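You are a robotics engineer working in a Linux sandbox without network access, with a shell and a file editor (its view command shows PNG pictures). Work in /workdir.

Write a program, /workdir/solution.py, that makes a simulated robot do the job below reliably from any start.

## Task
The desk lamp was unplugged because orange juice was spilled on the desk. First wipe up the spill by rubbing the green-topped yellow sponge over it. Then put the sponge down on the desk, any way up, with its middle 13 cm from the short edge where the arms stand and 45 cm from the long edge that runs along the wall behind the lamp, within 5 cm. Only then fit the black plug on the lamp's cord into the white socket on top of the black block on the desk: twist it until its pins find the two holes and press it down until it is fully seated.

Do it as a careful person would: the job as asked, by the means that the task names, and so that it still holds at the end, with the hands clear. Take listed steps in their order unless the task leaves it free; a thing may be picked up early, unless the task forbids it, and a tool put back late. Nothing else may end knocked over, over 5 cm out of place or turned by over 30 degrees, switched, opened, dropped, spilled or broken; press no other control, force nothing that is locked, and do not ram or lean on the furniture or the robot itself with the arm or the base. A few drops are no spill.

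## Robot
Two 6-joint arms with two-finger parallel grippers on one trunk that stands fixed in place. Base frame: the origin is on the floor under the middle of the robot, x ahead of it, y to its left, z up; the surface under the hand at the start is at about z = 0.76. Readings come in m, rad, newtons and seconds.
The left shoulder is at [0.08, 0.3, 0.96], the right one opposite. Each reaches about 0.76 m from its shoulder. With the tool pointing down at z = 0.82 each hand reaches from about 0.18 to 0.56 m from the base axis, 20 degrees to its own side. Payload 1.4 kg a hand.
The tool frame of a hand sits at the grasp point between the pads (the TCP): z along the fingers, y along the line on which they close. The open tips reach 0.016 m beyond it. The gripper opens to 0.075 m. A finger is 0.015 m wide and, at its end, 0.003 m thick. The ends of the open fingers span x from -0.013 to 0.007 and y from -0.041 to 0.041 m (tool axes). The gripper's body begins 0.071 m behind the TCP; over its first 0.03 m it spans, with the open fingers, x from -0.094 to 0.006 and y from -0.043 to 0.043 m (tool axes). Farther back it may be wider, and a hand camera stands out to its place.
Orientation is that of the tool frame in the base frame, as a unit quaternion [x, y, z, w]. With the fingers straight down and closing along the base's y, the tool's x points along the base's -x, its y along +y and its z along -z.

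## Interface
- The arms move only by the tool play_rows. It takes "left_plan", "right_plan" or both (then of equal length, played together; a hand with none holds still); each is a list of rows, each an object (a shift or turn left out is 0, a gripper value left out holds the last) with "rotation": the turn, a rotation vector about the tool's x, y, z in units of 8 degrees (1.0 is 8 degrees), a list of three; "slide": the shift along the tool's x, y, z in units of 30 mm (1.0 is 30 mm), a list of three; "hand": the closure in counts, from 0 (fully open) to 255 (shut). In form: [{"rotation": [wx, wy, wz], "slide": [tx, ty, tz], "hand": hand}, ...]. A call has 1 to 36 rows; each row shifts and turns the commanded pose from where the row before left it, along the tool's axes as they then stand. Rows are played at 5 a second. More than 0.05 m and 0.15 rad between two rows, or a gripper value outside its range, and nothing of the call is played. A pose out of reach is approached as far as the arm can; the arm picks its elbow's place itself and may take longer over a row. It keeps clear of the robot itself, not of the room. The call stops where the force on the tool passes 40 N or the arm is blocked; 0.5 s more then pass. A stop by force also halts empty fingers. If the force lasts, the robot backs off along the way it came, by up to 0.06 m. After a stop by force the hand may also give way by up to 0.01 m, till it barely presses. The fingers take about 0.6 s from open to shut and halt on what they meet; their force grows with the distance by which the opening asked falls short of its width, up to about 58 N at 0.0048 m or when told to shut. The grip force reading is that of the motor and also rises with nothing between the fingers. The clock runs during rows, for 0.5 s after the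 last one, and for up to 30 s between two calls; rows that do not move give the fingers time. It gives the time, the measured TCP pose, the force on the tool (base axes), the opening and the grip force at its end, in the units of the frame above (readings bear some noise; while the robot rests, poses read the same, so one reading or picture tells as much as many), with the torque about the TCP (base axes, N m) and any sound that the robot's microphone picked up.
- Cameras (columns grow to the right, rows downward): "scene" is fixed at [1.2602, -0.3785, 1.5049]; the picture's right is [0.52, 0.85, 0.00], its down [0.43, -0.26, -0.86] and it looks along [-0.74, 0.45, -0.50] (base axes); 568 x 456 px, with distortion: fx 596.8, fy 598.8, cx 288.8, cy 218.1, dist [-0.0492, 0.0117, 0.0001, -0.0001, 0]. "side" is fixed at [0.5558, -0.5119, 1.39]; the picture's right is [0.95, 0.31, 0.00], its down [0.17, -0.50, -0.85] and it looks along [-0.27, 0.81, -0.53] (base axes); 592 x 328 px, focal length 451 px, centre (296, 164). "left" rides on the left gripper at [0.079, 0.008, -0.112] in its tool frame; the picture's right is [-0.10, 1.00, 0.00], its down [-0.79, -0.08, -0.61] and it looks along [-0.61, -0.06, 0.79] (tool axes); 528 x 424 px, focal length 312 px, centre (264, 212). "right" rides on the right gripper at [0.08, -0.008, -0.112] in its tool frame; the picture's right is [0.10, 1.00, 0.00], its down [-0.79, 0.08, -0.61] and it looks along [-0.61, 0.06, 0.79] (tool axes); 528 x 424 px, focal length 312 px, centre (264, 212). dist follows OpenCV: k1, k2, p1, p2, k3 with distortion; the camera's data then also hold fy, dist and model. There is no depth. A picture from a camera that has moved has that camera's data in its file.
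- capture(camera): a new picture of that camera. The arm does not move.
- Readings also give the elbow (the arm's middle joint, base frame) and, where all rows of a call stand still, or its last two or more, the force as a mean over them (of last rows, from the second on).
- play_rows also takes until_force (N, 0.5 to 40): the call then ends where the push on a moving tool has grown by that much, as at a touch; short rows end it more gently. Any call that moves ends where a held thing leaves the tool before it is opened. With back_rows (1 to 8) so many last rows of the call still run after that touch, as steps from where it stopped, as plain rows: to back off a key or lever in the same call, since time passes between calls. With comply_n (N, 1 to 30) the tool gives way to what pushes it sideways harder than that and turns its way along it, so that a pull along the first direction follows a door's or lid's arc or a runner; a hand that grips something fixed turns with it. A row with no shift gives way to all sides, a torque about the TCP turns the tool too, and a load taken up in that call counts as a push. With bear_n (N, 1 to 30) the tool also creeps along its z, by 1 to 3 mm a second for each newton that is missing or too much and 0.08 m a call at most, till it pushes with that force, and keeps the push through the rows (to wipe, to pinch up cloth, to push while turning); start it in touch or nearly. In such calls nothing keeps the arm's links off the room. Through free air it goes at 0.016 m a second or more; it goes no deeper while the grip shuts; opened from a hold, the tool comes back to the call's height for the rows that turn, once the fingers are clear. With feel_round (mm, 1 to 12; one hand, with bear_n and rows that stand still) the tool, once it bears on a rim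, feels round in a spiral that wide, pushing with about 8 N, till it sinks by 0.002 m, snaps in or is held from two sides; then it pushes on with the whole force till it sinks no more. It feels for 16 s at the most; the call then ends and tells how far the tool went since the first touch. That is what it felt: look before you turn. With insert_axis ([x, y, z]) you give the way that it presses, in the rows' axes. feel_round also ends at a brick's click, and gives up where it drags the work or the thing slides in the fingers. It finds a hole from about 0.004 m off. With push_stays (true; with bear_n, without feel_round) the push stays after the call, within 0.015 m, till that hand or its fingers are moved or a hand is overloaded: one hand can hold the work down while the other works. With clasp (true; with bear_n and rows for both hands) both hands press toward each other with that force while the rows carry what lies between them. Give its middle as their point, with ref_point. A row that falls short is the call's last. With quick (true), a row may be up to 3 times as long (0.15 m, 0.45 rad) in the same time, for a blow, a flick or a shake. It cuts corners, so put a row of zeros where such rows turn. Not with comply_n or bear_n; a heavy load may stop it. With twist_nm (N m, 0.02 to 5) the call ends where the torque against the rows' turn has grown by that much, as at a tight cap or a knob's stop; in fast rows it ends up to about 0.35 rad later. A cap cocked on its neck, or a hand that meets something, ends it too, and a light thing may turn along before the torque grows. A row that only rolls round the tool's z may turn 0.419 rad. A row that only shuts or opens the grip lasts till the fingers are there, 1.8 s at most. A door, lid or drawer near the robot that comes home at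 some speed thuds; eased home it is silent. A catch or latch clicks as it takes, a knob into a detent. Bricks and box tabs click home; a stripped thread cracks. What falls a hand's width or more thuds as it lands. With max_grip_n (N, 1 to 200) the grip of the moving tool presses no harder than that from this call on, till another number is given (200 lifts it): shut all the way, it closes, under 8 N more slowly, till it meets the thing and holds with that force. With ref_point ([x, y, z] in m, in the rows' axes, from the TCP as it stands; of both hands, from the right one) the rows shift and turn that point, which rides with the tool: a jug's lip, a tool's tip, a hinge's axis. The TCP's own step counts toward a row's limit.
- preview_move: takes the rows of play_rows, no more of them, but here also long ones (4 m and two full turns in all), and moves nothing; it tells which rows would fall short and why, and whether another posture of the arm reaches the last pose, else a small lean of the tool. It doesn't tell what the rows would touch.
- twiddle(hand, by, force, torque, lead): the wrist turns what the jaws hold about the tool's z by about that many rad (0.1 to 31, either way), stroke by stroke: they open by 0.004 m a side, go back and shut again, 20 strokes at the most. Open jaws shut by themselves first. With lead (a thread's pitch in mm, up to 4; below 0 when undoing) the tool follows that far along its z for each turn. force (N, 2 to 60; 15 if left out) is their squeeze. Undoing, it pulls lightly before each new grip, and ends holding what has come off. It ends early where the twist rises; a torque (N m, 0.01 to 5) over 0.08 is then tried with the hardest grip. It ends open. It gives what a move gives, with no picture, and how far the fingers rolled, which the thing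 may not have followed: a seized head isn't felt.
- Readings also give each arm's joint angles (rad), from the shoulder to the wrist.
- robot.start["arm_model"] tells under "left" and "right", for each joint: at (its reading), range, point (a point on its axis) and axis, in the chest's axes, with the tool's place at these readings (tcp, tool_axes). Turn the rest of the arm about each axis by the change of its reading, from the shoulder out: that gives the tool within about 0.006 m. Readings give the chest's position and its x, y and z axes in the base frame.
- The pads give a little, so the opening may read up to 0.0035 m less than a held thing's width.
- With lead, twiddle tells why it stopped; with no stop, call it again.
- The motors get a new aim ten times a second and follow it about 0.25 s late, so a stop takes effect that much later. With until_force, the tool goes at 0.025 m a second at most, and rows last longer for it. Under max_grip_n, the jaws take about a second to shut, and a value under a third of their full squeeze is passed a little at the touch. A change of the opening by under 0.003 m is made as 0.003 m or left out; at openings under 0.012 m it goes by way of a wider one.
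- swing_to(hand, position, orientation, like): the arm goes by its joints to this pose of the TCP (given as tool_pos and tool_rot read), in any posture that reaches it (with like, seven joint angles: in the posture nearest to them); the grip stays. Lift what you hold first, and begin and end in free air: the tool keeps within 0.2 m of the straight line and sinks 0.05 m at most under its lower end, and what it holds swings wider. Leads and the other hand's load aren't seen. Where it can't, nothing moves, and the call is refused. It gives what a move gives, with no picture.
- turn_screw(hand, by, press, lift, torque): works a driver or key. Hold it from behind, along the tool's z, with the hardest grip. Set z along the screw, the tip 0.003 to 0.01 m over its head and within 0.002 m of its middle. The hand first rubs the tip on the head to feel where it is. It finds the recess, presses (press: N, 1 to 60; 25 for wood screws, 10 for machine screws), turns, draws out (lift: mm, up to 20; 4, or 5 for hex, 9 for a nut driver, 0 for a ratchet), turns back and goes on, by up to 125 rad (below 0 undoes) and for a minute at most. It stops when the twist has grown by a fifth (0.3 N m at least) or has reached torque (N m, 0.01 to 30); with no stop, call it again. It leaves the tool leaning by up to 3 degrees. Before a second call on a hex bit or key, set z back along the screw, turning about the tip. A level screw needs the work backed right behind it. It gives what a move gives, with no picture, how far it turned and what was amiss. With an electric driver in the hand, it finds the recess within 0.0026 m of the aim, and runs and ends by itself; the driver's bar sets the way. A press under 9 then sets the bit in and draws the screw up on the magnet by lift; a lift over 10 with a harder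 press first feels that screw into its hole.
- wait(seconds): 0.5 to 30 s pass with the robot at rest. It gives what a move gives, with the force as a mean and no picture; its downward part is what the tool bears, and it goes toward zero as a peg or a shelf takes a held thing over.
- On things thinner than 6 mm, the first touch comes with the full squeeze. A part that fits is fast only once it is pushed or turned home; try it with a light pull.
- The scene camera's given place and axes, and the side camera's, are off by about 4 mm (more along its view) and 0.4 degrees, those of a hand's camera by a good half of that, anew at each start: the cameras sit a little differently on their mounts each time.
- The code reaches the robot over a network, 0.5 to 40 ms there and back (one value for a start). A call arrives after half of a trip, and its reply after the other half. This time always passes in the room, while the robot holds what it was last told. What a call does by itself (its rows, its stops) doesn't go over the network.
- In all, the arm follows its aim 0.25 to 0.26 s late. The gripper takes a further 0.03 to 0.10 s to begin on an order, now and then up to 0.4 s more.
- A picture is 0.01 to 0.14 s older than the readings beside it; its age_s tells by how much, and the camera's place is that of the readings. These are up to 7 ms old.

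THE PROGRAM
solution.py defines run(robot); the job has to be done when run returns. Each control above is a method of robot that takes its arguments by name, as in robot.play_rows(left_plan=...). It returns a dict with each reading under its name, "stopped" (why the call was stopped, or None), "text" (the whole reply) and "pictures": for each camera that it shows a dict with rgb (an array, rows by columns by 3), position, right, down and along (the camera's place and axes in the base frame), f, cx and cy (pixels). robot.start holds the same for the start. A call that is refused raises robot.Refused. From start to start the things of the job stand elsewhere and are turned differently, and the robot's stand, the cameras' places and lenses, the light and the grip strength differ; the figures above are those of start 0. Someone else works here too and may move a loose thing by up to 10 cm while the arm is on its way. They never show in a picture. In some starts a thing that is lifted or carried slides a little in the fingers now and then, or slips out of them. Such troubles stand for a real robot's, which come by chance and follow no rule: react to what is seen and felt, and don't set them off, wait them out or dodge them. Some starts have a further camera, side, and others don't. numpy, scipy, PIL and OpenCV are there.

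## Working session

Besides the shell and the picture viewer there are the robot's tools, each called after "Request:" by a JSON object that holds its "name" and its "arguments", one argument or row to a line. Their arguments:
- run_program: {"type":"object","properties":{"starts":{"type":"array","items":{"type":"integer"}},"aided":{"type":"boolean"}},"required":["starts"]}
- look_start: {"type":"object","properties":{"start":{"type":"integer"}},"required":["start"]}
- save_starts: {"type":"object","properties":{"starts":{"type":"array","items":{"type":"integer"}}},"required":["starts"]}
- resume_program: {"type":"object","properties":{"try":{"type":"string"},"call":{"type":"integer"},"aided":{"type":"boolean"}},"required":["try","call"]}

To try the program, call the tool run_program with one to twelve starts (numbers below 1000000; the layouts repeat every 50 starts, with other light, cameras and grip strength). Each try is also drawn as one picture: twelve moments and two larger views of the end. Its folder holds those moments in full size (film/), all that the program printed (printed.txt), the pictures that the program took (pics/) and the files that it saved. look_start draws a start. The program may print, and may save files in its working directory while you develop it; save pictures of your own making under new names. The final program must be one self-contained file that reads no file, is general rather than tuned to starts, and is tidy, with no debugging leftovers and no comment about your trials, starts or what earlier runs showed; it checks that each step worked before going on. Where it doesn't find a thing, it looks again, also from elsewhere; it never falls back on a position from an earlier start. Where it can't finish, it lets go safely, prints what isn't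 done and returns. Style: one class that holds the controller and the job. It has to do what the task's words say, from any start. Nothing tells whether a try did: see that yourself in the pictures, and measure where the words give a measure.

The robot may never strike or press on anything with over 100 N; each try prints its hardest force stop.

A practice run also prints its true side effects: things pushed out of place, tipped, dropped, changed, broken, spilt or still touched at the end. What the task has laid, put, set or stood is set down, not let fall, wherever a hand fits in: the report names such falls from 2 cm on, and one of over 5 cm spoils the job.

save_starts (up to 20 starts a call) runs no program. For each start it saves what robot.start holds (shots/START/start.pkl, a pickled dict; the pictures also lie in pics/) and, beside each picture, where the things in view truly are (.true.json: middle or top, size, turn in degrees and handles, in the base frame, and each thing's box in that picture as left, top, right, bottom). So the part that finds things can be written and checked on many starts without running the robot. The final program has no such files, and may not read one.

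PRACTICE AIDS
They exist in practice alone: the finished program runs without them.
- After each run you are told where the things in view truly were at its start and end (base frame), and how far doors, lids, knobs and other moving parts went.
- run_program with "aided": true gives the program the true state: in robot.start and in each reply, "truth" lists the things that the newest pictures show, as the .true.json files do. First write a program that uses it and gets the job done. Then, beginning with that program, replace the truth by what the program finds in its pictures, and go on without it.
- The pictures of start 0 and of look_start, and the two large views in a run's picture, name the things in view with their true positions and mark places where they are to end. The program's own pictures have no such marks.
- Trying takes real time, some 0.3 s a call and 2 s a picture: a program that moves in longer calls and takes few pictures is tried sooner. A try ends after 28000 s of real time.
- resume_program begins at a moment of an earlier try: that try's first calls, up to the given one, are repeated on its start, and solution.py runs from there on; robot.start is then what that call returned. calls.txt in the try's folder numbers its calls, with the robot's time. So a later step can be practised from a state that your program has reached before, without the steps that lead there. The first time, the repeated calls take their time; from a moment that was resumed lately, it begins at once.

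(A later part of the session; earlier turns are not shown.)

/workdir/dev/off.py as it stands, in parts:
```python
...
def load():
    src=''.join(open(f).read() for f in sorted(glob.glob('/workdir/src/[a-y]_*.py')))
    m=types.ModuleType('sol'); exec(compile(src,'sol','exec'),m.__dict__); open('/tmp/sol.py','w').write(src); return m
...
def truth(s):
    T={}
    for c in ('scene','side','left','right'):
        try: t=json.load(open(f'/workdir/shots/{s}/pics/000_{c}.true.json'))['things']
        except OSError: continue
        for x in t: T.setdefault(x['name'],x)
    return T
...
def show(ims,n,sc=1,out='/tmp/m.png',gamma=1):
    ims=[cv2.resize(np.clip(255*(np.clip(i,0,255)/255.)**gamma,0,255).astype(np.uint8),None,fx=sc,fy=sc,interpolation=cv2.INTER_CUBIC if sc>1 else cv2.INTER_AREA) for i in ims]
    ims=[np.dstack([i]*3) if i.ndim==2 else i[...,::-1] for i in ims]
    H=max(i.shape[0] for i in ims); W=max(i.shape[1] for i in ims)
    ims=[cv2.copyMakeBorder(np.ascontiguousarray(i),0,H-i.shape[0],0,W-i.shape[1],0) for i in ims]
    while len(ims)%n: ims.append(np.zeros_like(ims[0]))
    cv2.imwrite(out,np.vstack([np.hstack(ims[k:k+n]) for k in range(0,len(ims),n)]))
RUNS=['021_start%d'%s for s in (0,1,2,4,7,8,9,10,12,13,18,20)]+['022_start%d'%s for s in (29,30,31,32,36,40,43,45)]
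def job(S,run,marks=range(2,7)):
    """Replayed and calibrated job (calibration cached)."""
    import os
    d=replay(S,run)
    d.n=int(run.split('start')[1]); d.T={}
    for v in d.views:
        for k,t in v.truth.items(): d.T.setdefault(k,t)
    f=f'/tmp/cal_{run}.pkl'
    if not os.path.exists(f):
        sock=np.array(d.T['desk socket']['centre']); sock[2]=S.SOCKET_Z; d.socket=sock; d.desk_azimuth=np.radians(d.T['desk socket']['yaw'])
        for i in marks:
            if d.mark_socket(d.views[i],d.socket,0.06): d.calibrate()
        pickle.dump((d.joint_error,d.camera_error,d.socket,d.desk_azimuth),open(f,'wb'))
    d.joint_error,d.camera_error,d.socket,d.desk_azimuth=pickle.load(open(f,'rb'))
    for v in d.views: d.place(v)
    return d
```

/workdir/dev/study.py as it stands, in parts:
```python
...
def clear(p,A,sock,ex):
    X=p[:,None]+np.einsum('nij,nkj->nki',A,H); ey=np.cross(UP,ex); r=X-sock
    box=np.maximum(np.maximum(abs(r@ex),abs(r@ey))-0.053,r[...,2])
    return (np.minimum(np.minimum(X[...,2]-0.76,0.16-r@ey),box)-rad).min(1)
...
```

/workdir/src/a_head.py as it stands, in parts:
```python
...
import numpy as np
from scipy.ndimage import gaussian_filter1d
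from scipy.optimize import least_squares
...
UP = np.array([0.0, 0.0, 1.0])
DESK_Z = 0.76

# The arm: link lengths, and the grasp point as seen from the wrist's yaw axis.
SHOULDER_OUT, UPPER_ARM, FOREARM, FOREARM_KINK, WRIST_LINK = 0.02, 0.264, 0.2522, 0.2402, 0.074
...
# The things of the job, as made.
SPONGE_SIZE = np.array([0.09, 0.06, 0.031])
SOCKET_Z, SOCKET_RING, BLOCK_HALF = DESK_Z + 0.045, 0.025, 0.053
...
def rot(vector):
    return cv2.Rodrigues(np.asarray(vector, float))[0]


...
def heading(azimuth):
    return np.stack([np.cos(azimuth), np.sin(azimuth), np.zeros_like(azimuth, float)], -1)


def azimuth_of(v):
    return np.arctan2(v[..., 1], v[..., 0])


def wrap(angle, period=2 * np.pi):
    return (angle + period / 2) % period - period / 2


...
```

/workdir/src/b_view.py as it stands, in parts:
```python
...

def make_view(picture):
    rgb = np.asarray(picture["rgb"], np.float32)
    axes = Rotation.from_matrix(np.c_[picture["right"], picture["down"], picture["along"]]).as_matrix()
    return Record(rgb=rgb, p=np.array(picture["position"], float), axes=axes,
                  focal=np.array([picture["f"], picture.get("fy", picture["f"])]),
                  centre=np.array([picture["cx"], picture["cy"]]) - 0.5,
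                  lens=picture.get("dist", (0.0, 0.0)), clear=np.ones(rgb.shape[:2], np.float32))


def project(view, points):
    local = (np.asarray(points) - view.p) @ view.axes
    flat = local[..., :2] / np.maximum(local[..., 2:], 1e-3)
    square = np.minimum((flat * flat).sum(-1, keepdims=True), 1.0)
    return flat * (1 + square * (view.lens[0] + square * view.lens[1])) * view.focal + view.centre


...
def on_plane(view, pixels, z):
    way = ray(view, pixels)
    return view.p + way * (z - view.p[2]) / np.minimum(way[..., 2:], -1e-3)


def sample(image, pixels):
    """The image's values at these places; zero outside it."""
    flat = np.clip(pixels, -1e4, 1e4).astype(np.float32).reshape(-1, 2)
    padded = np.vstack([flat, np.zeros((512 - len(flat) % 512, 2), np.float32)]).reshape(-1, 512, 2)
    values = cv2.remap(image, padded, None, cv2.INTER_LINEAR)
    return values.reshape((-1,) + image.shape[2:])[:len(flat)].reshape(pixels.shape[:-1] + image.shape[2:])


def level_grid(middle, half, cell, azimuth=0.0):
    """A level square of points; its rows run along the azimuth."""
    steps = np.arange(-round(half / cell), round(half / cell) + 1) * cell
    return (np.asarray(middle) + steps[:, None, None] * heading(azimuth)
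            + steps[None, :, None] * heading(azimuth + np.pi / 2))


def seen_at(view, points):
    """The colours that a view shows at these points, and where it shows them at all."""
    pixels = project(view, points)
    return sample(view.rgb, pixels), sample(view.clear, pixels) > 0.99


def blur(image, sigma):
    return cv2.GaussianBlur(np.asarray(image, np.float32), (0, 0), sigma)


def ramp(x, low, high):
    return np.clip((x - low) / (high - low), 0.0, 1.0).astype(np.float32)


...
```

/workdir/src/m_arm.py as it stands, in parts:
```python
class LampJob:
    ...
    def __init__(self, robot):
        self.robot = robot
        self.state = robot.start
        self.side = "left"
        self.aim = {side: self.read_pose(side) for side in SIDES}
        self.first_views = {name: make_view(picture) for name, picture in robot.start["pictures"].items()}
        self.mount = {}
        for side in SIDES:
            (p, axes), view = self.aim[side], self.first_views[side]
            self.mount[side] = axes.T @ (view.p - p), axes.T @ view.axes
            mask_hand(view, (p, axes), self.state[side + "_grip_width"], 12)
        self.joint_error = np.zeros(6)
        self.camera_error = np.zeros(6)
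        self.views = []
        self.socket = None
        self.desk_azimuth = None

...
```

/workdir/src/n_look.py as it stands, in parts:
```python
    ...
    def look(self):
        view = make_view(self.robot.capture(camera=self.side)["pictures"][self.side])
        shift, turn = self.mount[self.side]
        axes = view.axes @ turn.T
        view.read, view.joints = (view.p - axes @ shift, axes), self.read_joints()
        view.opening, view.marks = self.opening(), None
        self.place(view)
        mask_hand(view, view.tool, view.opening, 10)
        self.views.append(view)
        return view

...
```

```bash
cd /workdir && python3 - <<'E'
s=open('src/b_view.py').read()
s=s.replace('''def make_view(picture):
    rgb = np.asarray(picture["rgb"], np.float32)
''','''def chroma(rgb):
    """The logarithms of red and of blue over green."""
    return np.log((rgb[..., ::2] + 3) / (rgb[..., 1:2] + 3))


def white_balance(picture):
    """Gains that take a camera's colour cast out, judged by the wood that it shows."""
    pixels = np.asarray(picture["rgb"], np.float32)[::3, ::3].reshape(-1, 3)
    tints = chroma(pixels[(pixels[:, 1] > 60) & (pixels.max(1) < 245)])
    if len(tints) < 200:
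        return np.ones(3, np.float32)
    warm = np.argsort(tints[:, 0] - tints[:, 1])[int(0.6 * len(tints)):int(0.9 * len(tints))]
    cast = np.clip(np.median(tints[warm], 0) - WOOD_CHROMA, -0.35, 0.35)
    red, blue = cast - np.clip(cast, -0.04, 0.04)
    return np.exp([-red, 0.0, -blue]).astype(np.float32)


def make_view(picture, gains):
    rgb = np.asarray(picture["rgb"], np.float32) * gains
''')
open('src/b_view.py','w').write(s)
s=open('src/a_head.py').read()
s=s.replace("SPONGE_SIZE = np.array([0.09, 0.06, 0.031])","WOOD_CHROMA = np.array([0.39, -0.48])\nSPONGE_SIZE, SPONGE_ROUNDING = np.array([0.09, 0.06, 0.031]), 0.005")
s=s.replace("DESK_Z = 0.76\n","DESK_Z = 0.76\nGOAL_FROM_SHORT_EDGE, GOAL_FROM_LONG_EDGE = 0.13, 0.45\n")
open('src/a_head.py','w').write(s)
s=open('src/m_arm.py').read()
s=s.replace('''        self.first_views = {name: make_view(picture) for name, picture in robot.start["pictures"].items()}
''','''        pictures = robot.start["pictures"]
        self.gains = {name: white_balance(picture) for name, picture in pictures.items()}
        self.first_views = {name: make_view(picture, self.gains[name]) for name, picture in pictures.items()}
''')
open('src/m_arm.py','w').write(s)
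s=open('src/n_look.py').read()
s=s.replace('''["pictures"][self.side])''','''["pictures"][self.side], self.gains[self.side])''')
open('src/n_look.py','w').write(s)
E
cat > src/d_desk.py <<'E'


# ------------------------------------------------------ desk, sponge and spill

def lemon(rgb):
    """How much more green a colour has than the desk's wood; the juice has some, the sponge much."""
    return WOOD_CHROMA.mean() - chroma(rgb).mean(-1)


def edge_distance(views, origin, outward, along, reach):
    """How far from the origin the desk's top ends in one direction, or None; `along` spans the edge."""
    depths = np.arange(*reach, 0.002)
    points = origin + depths[:, None, None] * outward + along
    total, weight = np.zeros((2, len(depths)))
    for view in views:
        rgb, seen = seen_at(view, points)
        level = np.log(rgb + 10)
        step = abs(np.roll(level, 3, 0) + np.roll(level, 2, 0) - np.roll(level, -2, 0) - np.roll(level, -3, 0)).mean(-1)
        wood = abs(chroma(np.roll(rgb, 5, 0)) - WOOD_CHROMA).max(-1) < 0.3
        seen &= np.roll(seen, 5, 0) & np.roll(seen, -3, 0)
        count = seen.sum(1)
        total += (ramp(step, 0.06, 0.35) * wood * seen).sum(1) / np.maximum(count, 1) * np.minimum(count, 25)
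        weight += np.minimum(count, 25)
    score = (total / (weight + 15))[5:-5]
    return depths[5 + score.argmax()] if score.max() > 0.3 else None


def sponge_corners(middle, yaw, shrink=0.0):
    corners = np.array(list(product((-1, 1), repeat=3))) * (SPONGE_SIZE / 2 - [shrink, shrink, 0.001])
    return middle + corners @ rot(UP * yaw).T


def fit_sponge(view, guess, span):
    """The middle and the long axis' azimuth of the sponge that lies near a guess, or None."""
    cell, z = 0.001, DESK_Z + SPONGE_SIZE[2] / 2
    points = level_grid([guess[0], guess[1], z], span + 0.08, cell)
    rgb, seen = seen_at(view, points)
    mask = ((blur(lemon(rgb), 1.0) > 0.27) & seen).astype(np.uint8)
    mask = cv2.morphologyEx(cv2.morphologyEx(mask, cv2.MORPH_CLOSE, np.ones((9, 9))), cv2.MORPH_OPEN, np.ones((9, 9)))
    count, labels, stats, _ = cv2.connectedComponentsWithStats(mask)
    if count < 2 or stats[1:, 4].max() * cell ** 2 < 0.002:
        return None
    cells = np.nonzero(labels == 1 + stats[1:, 4].argmax())
    directions = heading(np.linspace(0, 2 * np.pi, 72, endpoint=False))
    reach = points[cells] @ directions.T
    inside = cv2.erode(seen.astype(np.uint8), np.ones((9, 9)), borderValue=0)[cells][reach.argmax(0)] > 0
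    if inside.sum() < 45:
        return None

    def misfit(x):
        corners = on_plane(view, project(view, sponge_corners([x[0], x[1], z], x[2], SPONGE_ROUNDING)), z)
        return (((corners @ directions.T).max(0) + SPONGE_ROUNDING + x[3] - reach.max(0)) / 0.001)[inside]

    fit = min((least_squares(misfit, [*points[cells].mean(0)[:2], yaw, 0.0], x_scale=[0.01, 0.01, 0.2, 0.01], loss="soft_l1")
               for yaw in np.arange(4) * np.pi / 4), key=lambda fit: fit.cost)
    if abs(fit.fun).mean() > 2.5 or abs(fit.x[3]) > 0.006:
        return None
    return Record(middle=np.r_[fit.x[:2], z], yaw=fit.x[2], fit=fit)


def juice_map(views, points, sponge):
    """For each point of a level grid, how much yellower than the wood it looks, and how well it is seen."""
    total, weight = np.zeros((2,) + points.shape[:2], np.float32)
    for view in views:
        rgb, seen = seen_at(view, points)
        tint = blur(lemon(rgb), 1.0)
        other = (abs(blur(chroma(rgb), 1.0) - WOOD_CHROMA).max(-1) > 0.38) | (tint > 0.24) | (rgb[..., 1] < 45)
        if sponge is not None:
            outline = np.zeros(view.clear.shape, np.float32)
            corners = project(view, sponge_corners(sponge.middle, sponge.yaw, -0.005))
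            cv2.fillConvexPoly(outline, cv2.convexHull(np.rint(corners).astype(np.int32)), 1.0)
            other |= sample(outline, project(view, points)) > 0
        good = (cv2.erode((seen & ~other).astype(np.uint8), np.ones((3, 3))) > 0) & (rgb.max(-1) < 253)
        if good.sum() > 500:
            total += np.clip(tint - np.median(tint[good]), -0.05, 0.15) * good
            weight += good
    return total / np.maximum(weight, 1), weight


def find_juice(views, points, sponge, least):
    """The points of a level grid that the largest puddle covers; none if it has less than this area."""
    cell = np.linalg.norm(points[0, 1] - points[0, 0])
    tint, _ = juice_map(views, points, sponge)
    mask = cv2.morphologyEx((tint > 0.045).astype(np.uint8), cv2.MORPH_OPEN, np.ones((3, 3)))
    count, labels, stats, _ = cv2.connectedComponentsWithStats(mask)
    if count < 2 or stats[1:, 4].max() * cell ** 2 < least:
        return np.zeros((0, 3))
    return points[labels == 1 + stats[1:, 4].argmax()]
E
cat > /tmp/t7.py <<'E'
import sys; sys.path.insert(0,'dev')
from off import *
S=load(); ims=[]; np.set_printoptions(precision=1,suppress=True,linewidth=200)
for run in RUNS:
    d=job(S,run); ex,ey=S.heading(d.desk_azimuth),S.heading(d.desk_azimuth+np.pi/2)
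    T=truth(d.n)['sponge']; c=np.array(T['corners']); e=[c[1]-c[0],c[2]-c[1],c[3]-c[0]]; e=max(e[:2],key=lambda x:np.linalg.norm(x[:2]) if np.linalg.norm(x[:2])<0.1 else 0); yaw=S.azimuth_of(e)
    off=d.socket-np.array(d.T['desk socket']['centre']); off[2]=0
    o=d.socket.copy(); o[2]=0.76
    fixed=[d.first_views[k] for k in ('scene','side') if k in d.first_views]
    res=[]
    for V in (d.views[:7]+d.views[-2:],fixed,d.views[:7]+d.views[-2:]+fixed):
        L=S.edge_distance(V,o,ey,np.linspace(-0.3,0.2,60)[:,None]*ex,(0.03,0.3)); Sh=S.edge_distance(V,o,-ex,np.linspace(-0.5,0.03,60)[:,None]*ey,(0.1,0.6))
        res.append((L and round(L*1e3),Sh and round(Sh*1e3)))
    F=[S.fit_sponge(v,np.array(T['centre']),0.05) for v in d.views[:2]]
    print(d.n,res,[f and ((f.middle-T['centre']-off)[:2]*1e3,round(np.degrees(S.wrap(f.yaw-yaw,np.pi)),1),round(f.fit.x[3]*1e3,1),abs(f.fit.fun).mean().round(1)) for f in F])
    G=S.level_grid(o-0.16*ex-0.19*ey,0.15,0.002,d.desk_azimuth)[::-1,::-1]
    sp=F[0] or F[1]
    t,w=S.juice_map(d.views[:2]+d.views[-2:]+fixed,G,sp); im=np.dstack([128+t*1200]*3); im[w==0]=(0,0,120)
    J=S.find_juice(d.views[:2]+d.views[-2:]+fixed,G,sp,0.001)
    if len(J):
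        ij=np.rint(np.c_[(G[0,0]-J)@ey,(G[0,0]-J)@ex]/0.002).astype(np.int32); cv2.polylines(im,[cv2.convexHull(ij)],True,(255,0,0))
    ims.append(im)
show(ims,7,1.4)
E
python3 /tmp/t7.py
```

```text
0 [(None, 336), (66, 330), (64, 330)] [(array([-3.3, -0.6]), np.float64(0.7), np.float64(1.4), np.float64(0.9)), (array([-1.5,  0.7]), np.float64(-0.6), np.float64(0.7), np.float64(0.3))]
1 [(None, 336), (68, 326), (None, 328)] [(array([-1.6,  0.1]), np.float64(0.2), np.float64(1.1), np.float64(0.6)), (array([-1.2,  0.8]), np.float64(-0.1), np.float64(0.6), np.float64(0.6))]
2 [(None, 338), (62, 326), (None, 328)] [(array([-3.3, -0.5]), np.float64(-1.0), np.float64(1.4), np.float64(1.1)), (array([-2.3,  0.2]), np.float64(1.9), np.float64(0.7), np.float64(0.8))]
4 [(40, 326), (68, 328), (72, 326)] [(array([-2.1,  0.3]), np.float64(-0.1), np.float64(-0.4), np.float64(0.7)), (array([-1.8, -0.1]), np.float64(0.3), np.float64(-0.2), np.float64(0.8))]
7 [(58, 328), (62, 324), (58, 326)] [(array([-5.1, -0.2]), np.float64(-0.3), np.float64(0.6), np.float64(0.5)), (array([-2.9,  1.1]), np.float64(0.8), np.float64(-0.3), np.float64(1.6))]
8 [(40, 328), (64, 324), (40, 328)] [(array([-2.1, -1. ]), np.float64(-0.7), np.float64(-0.6), np.float64(0.7)), (array([-0.8, -0.1]), np.float64(-0.3), np.float64(-0.6), np.float64(0.8))]
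9 [(76, 328), (68, 332), (76, 328)] [(array([-1.9, -1.8]), np.float64(-0.3), np.float64(0.7), np.float64(0.7)), (array([-1.4, -0. ]), np.float64(0.3), np.float64(0.8), np.float64(0.6))]
10 [(74, 336), (78, 336), (74, 336)] [(array([-4.2, -0.7]), np.float64(0.1), np.float64(1.8), np.float64(0.8)), (array([-2. , -0.4]), np.float64(-0.5), np.float64(0.2), np.float64(0.4))]
12 [(None, 328), (72, 334), (72, 336)] [(array([-3.4, -1.5]), np.float64(0.2), np.float64(0.6), np.float64(0.7)), (array([-1.8, -0.2]), np.float64(-0.3), np.float64(0.4), np.float64(0.4))]
13 [(44, 336), (44, 334), (44, 336)] [(array([-3.1,  0.5]), np.float64(-2.2), np.float64(1.2), np.float64(1.1)), (array([-1.7,  1. ]), np.float64(1.2), np.float64(0.1), np.float64(0.6))]
18 [(None, 338), (72, 340), (74, 338)] [(array([-3.3,  1.9]), np.float64(-0.4), np.float64(0.7), np.float64(0.9)), (array([-2.5,  1.2]), np.float64(-1.7), np.float64(0.2), np.float64(0.7))]
20 [(68, 326), (80, 338), (74, 338)] [(array([-3.1,  2.4]), np.float64(0.9), np.float64(0.3), np.float64(0.7)), (array([-2.8,  1.5]), np.float64(0.8), np.float64(0.5), np.float64(0.4))]
29 [(None, 328), (74, 338), (44, 338)] [(array([-3.2, -1.5]), np.float64(1.3), np.float64(0.9), np.float64(0.5)), (array([-2.9, -0.4]), np.float64(1.4), np.float64(0.1), np.float64(0.7))]
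30 [(42, 328), (66, 326), (42, 328)] [(array([-3. , -1.5]), np.float64(0.1), np.float64(0.6), np.float64(1.0)), (array([-1.9,  0.6]), np.float64(0.3), np.float64(0.3), np.float64(0.6))]
31 [(72, 326), (72, 330), (72, 330)] [(array([-2.9,  1.1]), np.float64(-0.7), np.float64(-0.1), np.float64(0.6)), (array([-2.4,  1.5]), np.float64(-0.1), np.float64(0.2), np.float64(0.8))]
32 [(64, 338), (64, 322), (64, 328)] [(array([-1.9, -2.1]), np.float64(0.7), np.float64(1.0), np.float64(0.5)), (array([-1.3, -0.9]), np.float64(0.1), np.float64(0.7), np.float64(0.5))]
36 [(None, 336), (82, 316), (None, 326)] [(array([-0.8, -0.1]), np.float64(-2.7), np.float64(1.0), np.float64(0.8)), (array([ 0.3, -1.2]), np.float64(-2.7), np.float64(-0.5), np.float64(0.8))]
40 [(74, 330), (70, 330), (72, 330)] [(array([-0.5, -1.7]), np.float64(1.1), np.float64(0.9), np.float64(0.6)), (array([-0. , -1.1]), np.float64(1.1), np.float64(0.6), np.float64(0.5))]
43 [(66, 326), (76, 330), (72, 328)] [(array([-2.6,  1.2]), np.float64(-1.1), np.float64(0.5), np.float64(0.7)), (array([-1.8,  0.6]), np.float64(-1.8), np.float64(0.3), np.float64(0.6))]
45 [(68, 338), (62, 312), (68, 338)] [(array([-6.6,  0.3]), np.float64(-1.1), np.float64(2.6), np.float64(1.7)), (array([-2.8, -0.2]), np.float64(1.1), np.float64(1.2), np.float64(0.5))]
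```

View /tmp/m.png

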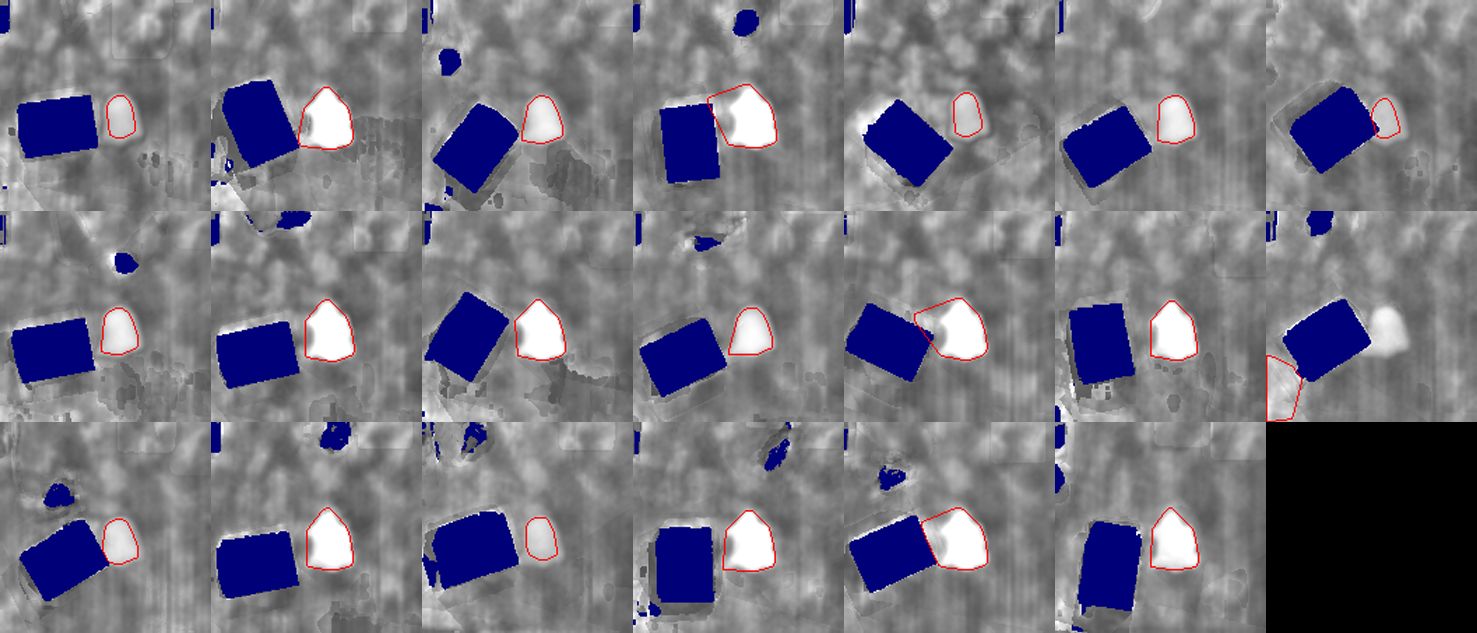

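```bash
cd /workdir && cat > /tmp/t8.py <<'E'
import sys; sys.path.insert(0,'dev')
from off import *
S=load(); ims=[]
for run in ('021_start13','022_start30','022_start36'):
    d=job(S,run); ex,ey=S.heading(d.desk_azimuth),S.heading(d.desk_azimuth+np.pi/2)
    o=d.socket.copy(); o[2]=0.76
    G=o+np.arange(0.3,-0.36,-0.002)[:,None,None]*ex+np.arange(0.2,-0.08,-0.002)[:,None]*ey
    for v in d.views[:7]+[d.first_views[k] for k in ('scene','side') if k in d.first_views]+[None]*('side' not in d.first_views):
        if v is None: ims.append(np.zeros((5,5,3))); continue
        rgb,seen=S.seen_at(v,G); rgb[~seen]=(0,60,0); rgb[::8,65]=(255,0,0); ims.append(rgb)
show(ims,9,1,gamma=0.7)
E
python3 /tmp/t8.py
```

```text
(no output)
```

View /tmp/m.png

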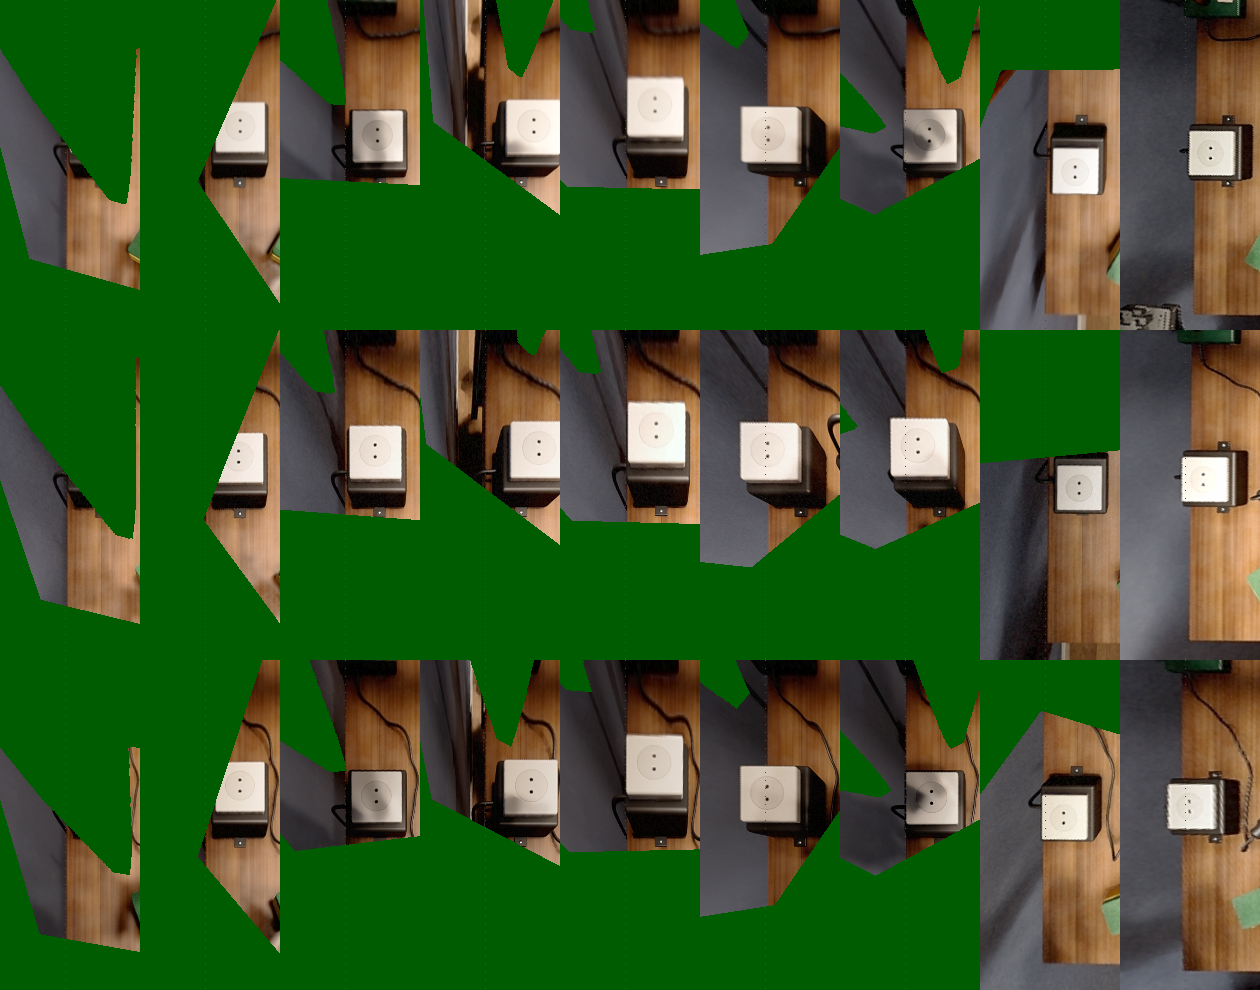

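```bash
cd /workdir && python3 - <<'E'
s=open('src/d_desk.py').read()
s=s.replace("wood = abs(chroma(np.roll(rgb, 5, 0)) - WOOD_CHROMA).max(-1) < 0.3","wood = woodiness(np.roll(rgb, 5, 0))")
s=s.replace("total += (ramp(step, 0.06, 0.35) * wood * seen).sum(1) / np.maximum(count, 1) * np.minimum(count, 25)",
"sharp = maximum_filter1d((ramp(step, 0.08, 0.4) * wood * seen).sum(1) / np.maximum(count, 1), 5)\n        total += sharp * np.minimum(count, 25)")
s=s.replace("score = (total / (weight + 15))[5:-5]","score = gaussian_filter1d(total / (weight + 15), 2)[5:-5]")
s=s.replace('''def edge_distance''','''def woodiness(rgb):
    return ramp(np.log((rgb[..., 0] + 6) / (rgb[..., 2] + 6)), 0.3, 0.5)


def edge_distance''')
s=s.replace('''            total += np.clip(tint - np.median(tint[good]), -0.05, 0.15) * good
''','''            light = np.log(rgb[..., 1] + 3)
            tint += 0.12 * np.clip(light - np.median(light[good]), -0.4, 0.3)
            total += np.clip(tint - np.median(tint[good]), -0.05, 0.15) * good
''')
s=s.replace("(tint > 0.045)","(tint > 0.06)")
open('src/d_desk.py','w').write(s)
s=open('src/a_head.py').read()
s=s.replace("import gaussian_filter1d","import gaussian_filter1d, maximum_filter1d")
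open('src/a_head.py','w').write(s)
E
sed -i 's/np.linspace(-0.3,0.2,60)\[:,None\]\*ex/np.r_[np.linspace(-0.28,-0.09,35),np.linspace(0.11,0.22,25)][:,None]*ex/; s/^    print(d.n,res,.*/    print(d.n,res,end="; ")/' /tmp/t7.py; rm -f /tmp/cal_*; python3 /tmp/t7.py
```

```text
0 [(66, 332), (64, 330), (66, 330)]; 1 [(68, 380), (54, 324), (68, 328)]; 2 [(68, 334), (58, 328), (64, 330)]; 4 [(66, 332), (66, 326), (66, 328)]; 7 [(60, 328), (64, 324), (60, 328)]; 8 [(68, 332), (64, 328), (66, 330)]; 9 [(68, 332), (70, 330), (68, 332)]; 10 [(66, 332), (72, 334), (68, 334)]; 12 [(66, 332), (66, 334), (66, 334)]; 13 [(66, 334), (48, 332), (64, 332)]; 18 [(68, 336), (70, 342), (68, 338)]; 20 [(68, 334), (74, 336), (68, 336)]; 29 [(68, 332), (70, 338), (70, 336)]; 30 [(68, 330), (62, 326), (66, 328)]; 31 [(66, 336), (70, 330), (68, 332)]; 32 [(68, 334), (60, 322), (66, 328)]; 36 [(68, 334), (74, 314), (70, 398)]; 40 [(70, 332), (56, 328), (66, 330)]; 43 [(66, 330), (74, 330), (68, 330)]; 45 [(66, 338), (62, 312), (66, 326)]; 
```

View /tmp/m.png

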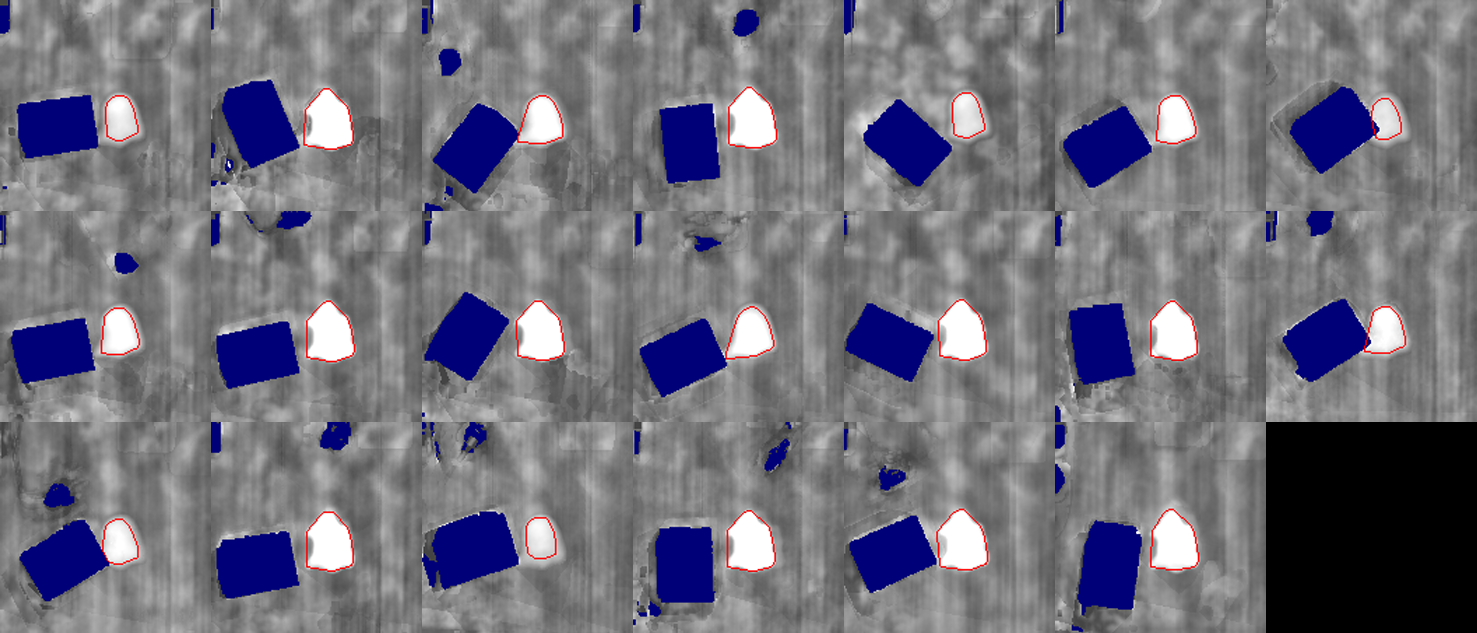

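```bash
cd /workdir && python3 - <<'E'
s=open('src/d_desk.py').read()
s=s.replace('''    return depths[5 + score.argmax()] if score.max() > 0.3 else None
''','''    if score.max() < 0.25:
        return None
    nearest = np.argmax(score > max(0.25, 0.6 * score.max()))
    return depths[5 + nearest + score[nearest:nearest + 10].argmax()]
''')
open('src/d_desk.py','w').write(s)
E
python3 /tmp/t7.py; cat > /tmp/t9.py <<'E'
import sys; sys.path.insert(0,'dev')
from off import *
import time
S=load(); ims=[]
def bare(view):
    rgb=S.blur(view.rgb,0.8); c=S.chroma(rgb); warm=c[...,0]-c[...,1]
    return ((warm>0.45)&(warm<1.6)&(c[...,0]>0.18)&(rgb[...,0]>45)&(view.clear>0.5)).astype(np.float32)
for run in RUNS:
    d=job(S,run); ex,ey=S.heading(d.desk_azimuth),S.heading(d.desk_azimuth+np.pi/2)
    o=d.socket-0.03*ex-0.18*ey; o[2]=0.76
    t=time.process_time()
    G=S.level_grid(o,0.32,0.004,d.desk_azimuth)[::-1,::-1]; H=np.arange(0.006,0.16,0.008)
    P=G[None]+H[:,None,None,None]*S.UP
    free=np.zeros(P.shape[:3])
    for v in d.views+[d.first_views[k] for k in ('scene','side') if k in d.first_views]:
        free+=(S.sample(cv2.erode(bare(v),np.ones((3,3))),S.project(v,P))>0.5)&((P-v.p)@v.axes[:,2]>0.02)
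    solid=np.cumprod(free<1,0).sum(0)*0.008
    im=cv2.applyColorMap(np.clip(solid/0.16*255,0,255).astype(np.uint8),cv2.COLORMAP_JET)[...,::-1]; ims.append(im)
print(time.process_time()-t)
show(ims,7,1.3)
E
python3 /tmp/t9.py
```

```text
0 [(58, 332), (58, 330), (58, 330)]; 1 [(58, 332), (54, 172), (58, 328)]; 2 [(58, 334), (58, 230), (58, 330)]; 4 [(58, 332), (58, 326), (58, 328)]; 7 [(58, 328), (58, 324), (58, 328)]; 8 [(58, 332), (60, 328), (58, 330)]; 9 [(58, 332), (56, 330), (58, 332)]; 10 [(58, 332), (60, 334), (58, 334)]; 12 [(58, 332), (58, 334), (58, 334)]; 13 [(58, 334), (48, 332), (58, 332)]; 18 [(58, 336), (58, 308), (58, 338)]; 20 [(58, 334), (50, 336), (58, 336)]; 29 [(58, 332), (58, 338), (58, 336)]; 30 [(58, 330), (58, 326), (58, 328)]; 31 [(58, 336), (58, 330), (58, 332)]; 32 [(58, 334), (60, 322), (58, 328)]; 36 [(58, 334), (50, 314), (58, 328)]; 40 [(58, 332), (56, 328), (58, 330)]; 43 [(58, 330), (50, 330), (58, 330)]; 45 [(58, 338), (60, 312), (58, 322)]; 0.803617936000002
```

View /tmp/m.png

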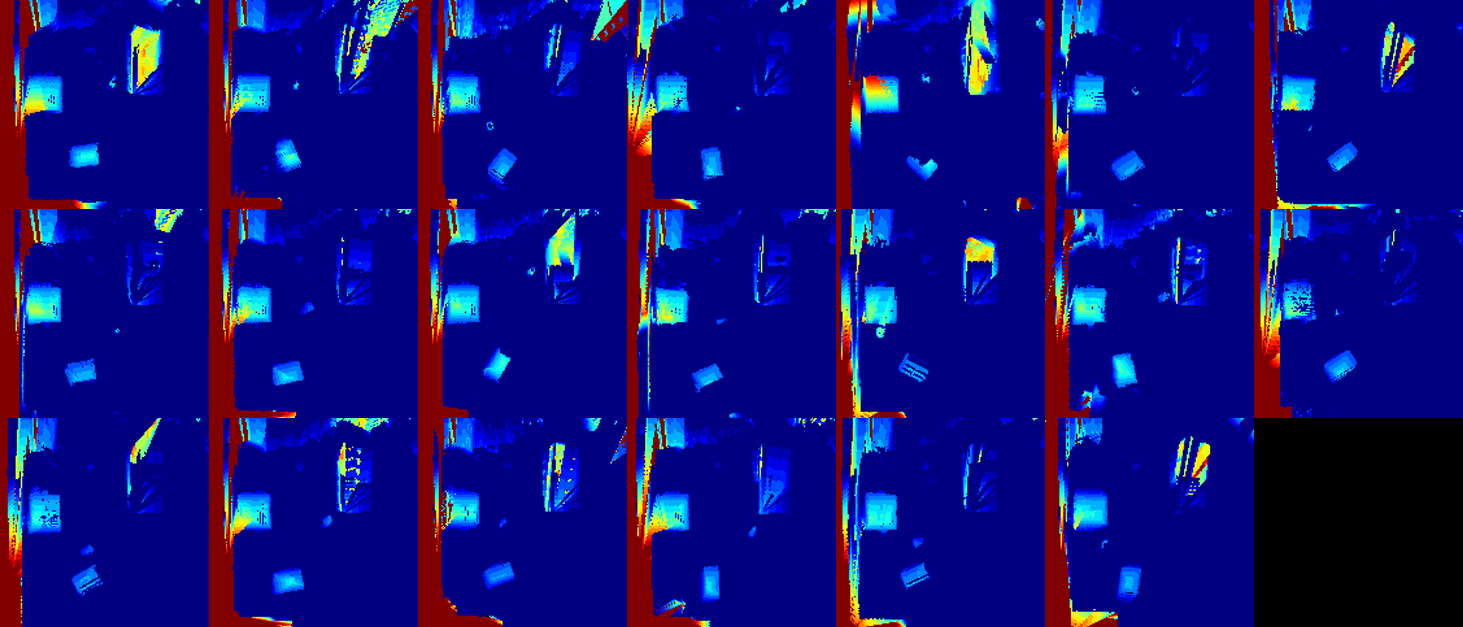

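```bash
cd /workdir && python3 - <<'E'
s=open('src/d_desk.py').read()
a=s.index("    if score.max() < 0.25:"); b=s.index("def sponge_corners")
s=s[:a]+'''    crests = np.nonzero((score == maximum_filter1d(score, 21)) & (score > max(0.25, 0.6 * score.max())))[0]
    return depths[5 + crests[0]] if len(crests) else None


'''+s[b:]
open('src/d_desk.py','w').write(s)
E
sed -i 's/(0.03,0.3)/(0.04,0.3)/' /tmp/t7.py; python3 /tmp/t7.py; cat > /tmp/t9.py <<'E'
import sys; sys.path.insert(0,'dev')
from off import *
import time
S=load(); ims=[]; ims2=[]
def bare(view):
    rgb=S.blur(view.rgb,0.6); c=S.chroma(rgb); warm=c[...,0]-c[...,1]
    return S.ramp(warm,0.4,0.55)*S.ramp(c[...,0],0.1,0.2)*S.ramp(rgb[...,0],35,65)*S.ramp(c[...,1],-0.14,-0.24)
for run in RUNS:
    d=job(S,run); ex,ey=S.heading(d.desk_azimuth),S.heading(d.desk_azimuth+np.pi/2)
    o=d.socket-0.03*ex-0.18*ey; o[2]=0.76
    t=time.process_time()
    G=S.level_grid(o,0.32,0.005,d.desk_azimuth)[::-1,::-1]; H=np.arange(0.005,0.12,0.01)
    P=G[None]+H[:,None,None,None]*S.UP
    free=np.zeros(P.shape[:3]); n=free.copy()
    for v in d.views+[d.first_views[k] for k in ('scene','side') if k in d.first_views]:
        px=S.project(v,P); w=S.sample(v.clear,px)*(1 if hasattr(v,'joints') else 2)
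        free+=S.sample(bare(v),px)*w; n+=w
    solid=(((free+0.5)/(n+1)<0.25)*(H[:,None,None]+0.005)).max(0)
    im=cv2.applyColorMap(np.clip(solid/0.12*255,0,255).astype(np.uint8),cv2.COLORMAP_JET)[...,::-1]; ims.append(cv2.resize(im,None,fx=1.6,fy=1.6,interpolation=0))
    if d.n in (0,7,36,8):
        for v in (d.views[8],d.views[10],d.first_views['scene']): ims2.append(cv2.resize(np.hstack([v.rgb,np.dstack([bare(v)*255]*3)]),(476,190),interpolation=cv2.INTER_AREA))
show(ims,7,1,'/tmp/a.png'); show(ims2,3,1,'/tmp/b.png'); a,b=cv2.imread('/tmp/a.png'),cv2.imread('/tmp/b.png'); W=min(a.shape[1],b.shape[1]); cv2.imwrite('/tmp/m.png',np.vstack([a[:,:W],b[:,:W]]))
E
python3 /tmp/t9.py
```

```text
0 [(66, 332), (64, 330), (66, 330)]; 1 [(68, 332), (68, 172), (68, 328)]; 2 [(68, 334), (58, 230), (64, 330)]; 4 [(66, 332), (66, 326), (66, 328)]; 7 [(60, 328), (64, 324), (60, 328)]; 8 [(68, 332), (64, 328), (66, 330)]; 9 [(68, 332), (70, 330), (68, 332)]; 10 [(66, 332), (72, 334), (68, 334)]; 12 [(66, 332), (66, 334), (66, 334)]; 13 [(66, 334), (58, 332), (64, 332)]; 18 [(68, 336), (70, 342), (68, 338)]; 20 [(68, 334), (74, 336), (68, 336)]; 29 [(68, 332), (70, 338), (70, 336)]; 30 [(68, 330), (62, 326), (66, 328)]; 31 [(66, 336), (70, 330), (68, 332)]; 32 [(68, 334), (60, 322), (66, 328)]; 36 [(68, 334), (74, 314), (70, 328)]; 40 [(70, 332), (56, 328), (66, 330)]; 43 [(66, 330), (74, 330), (68, 330)]; 45 [(66, 338), (62, 312), (66, 326)]; 
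```

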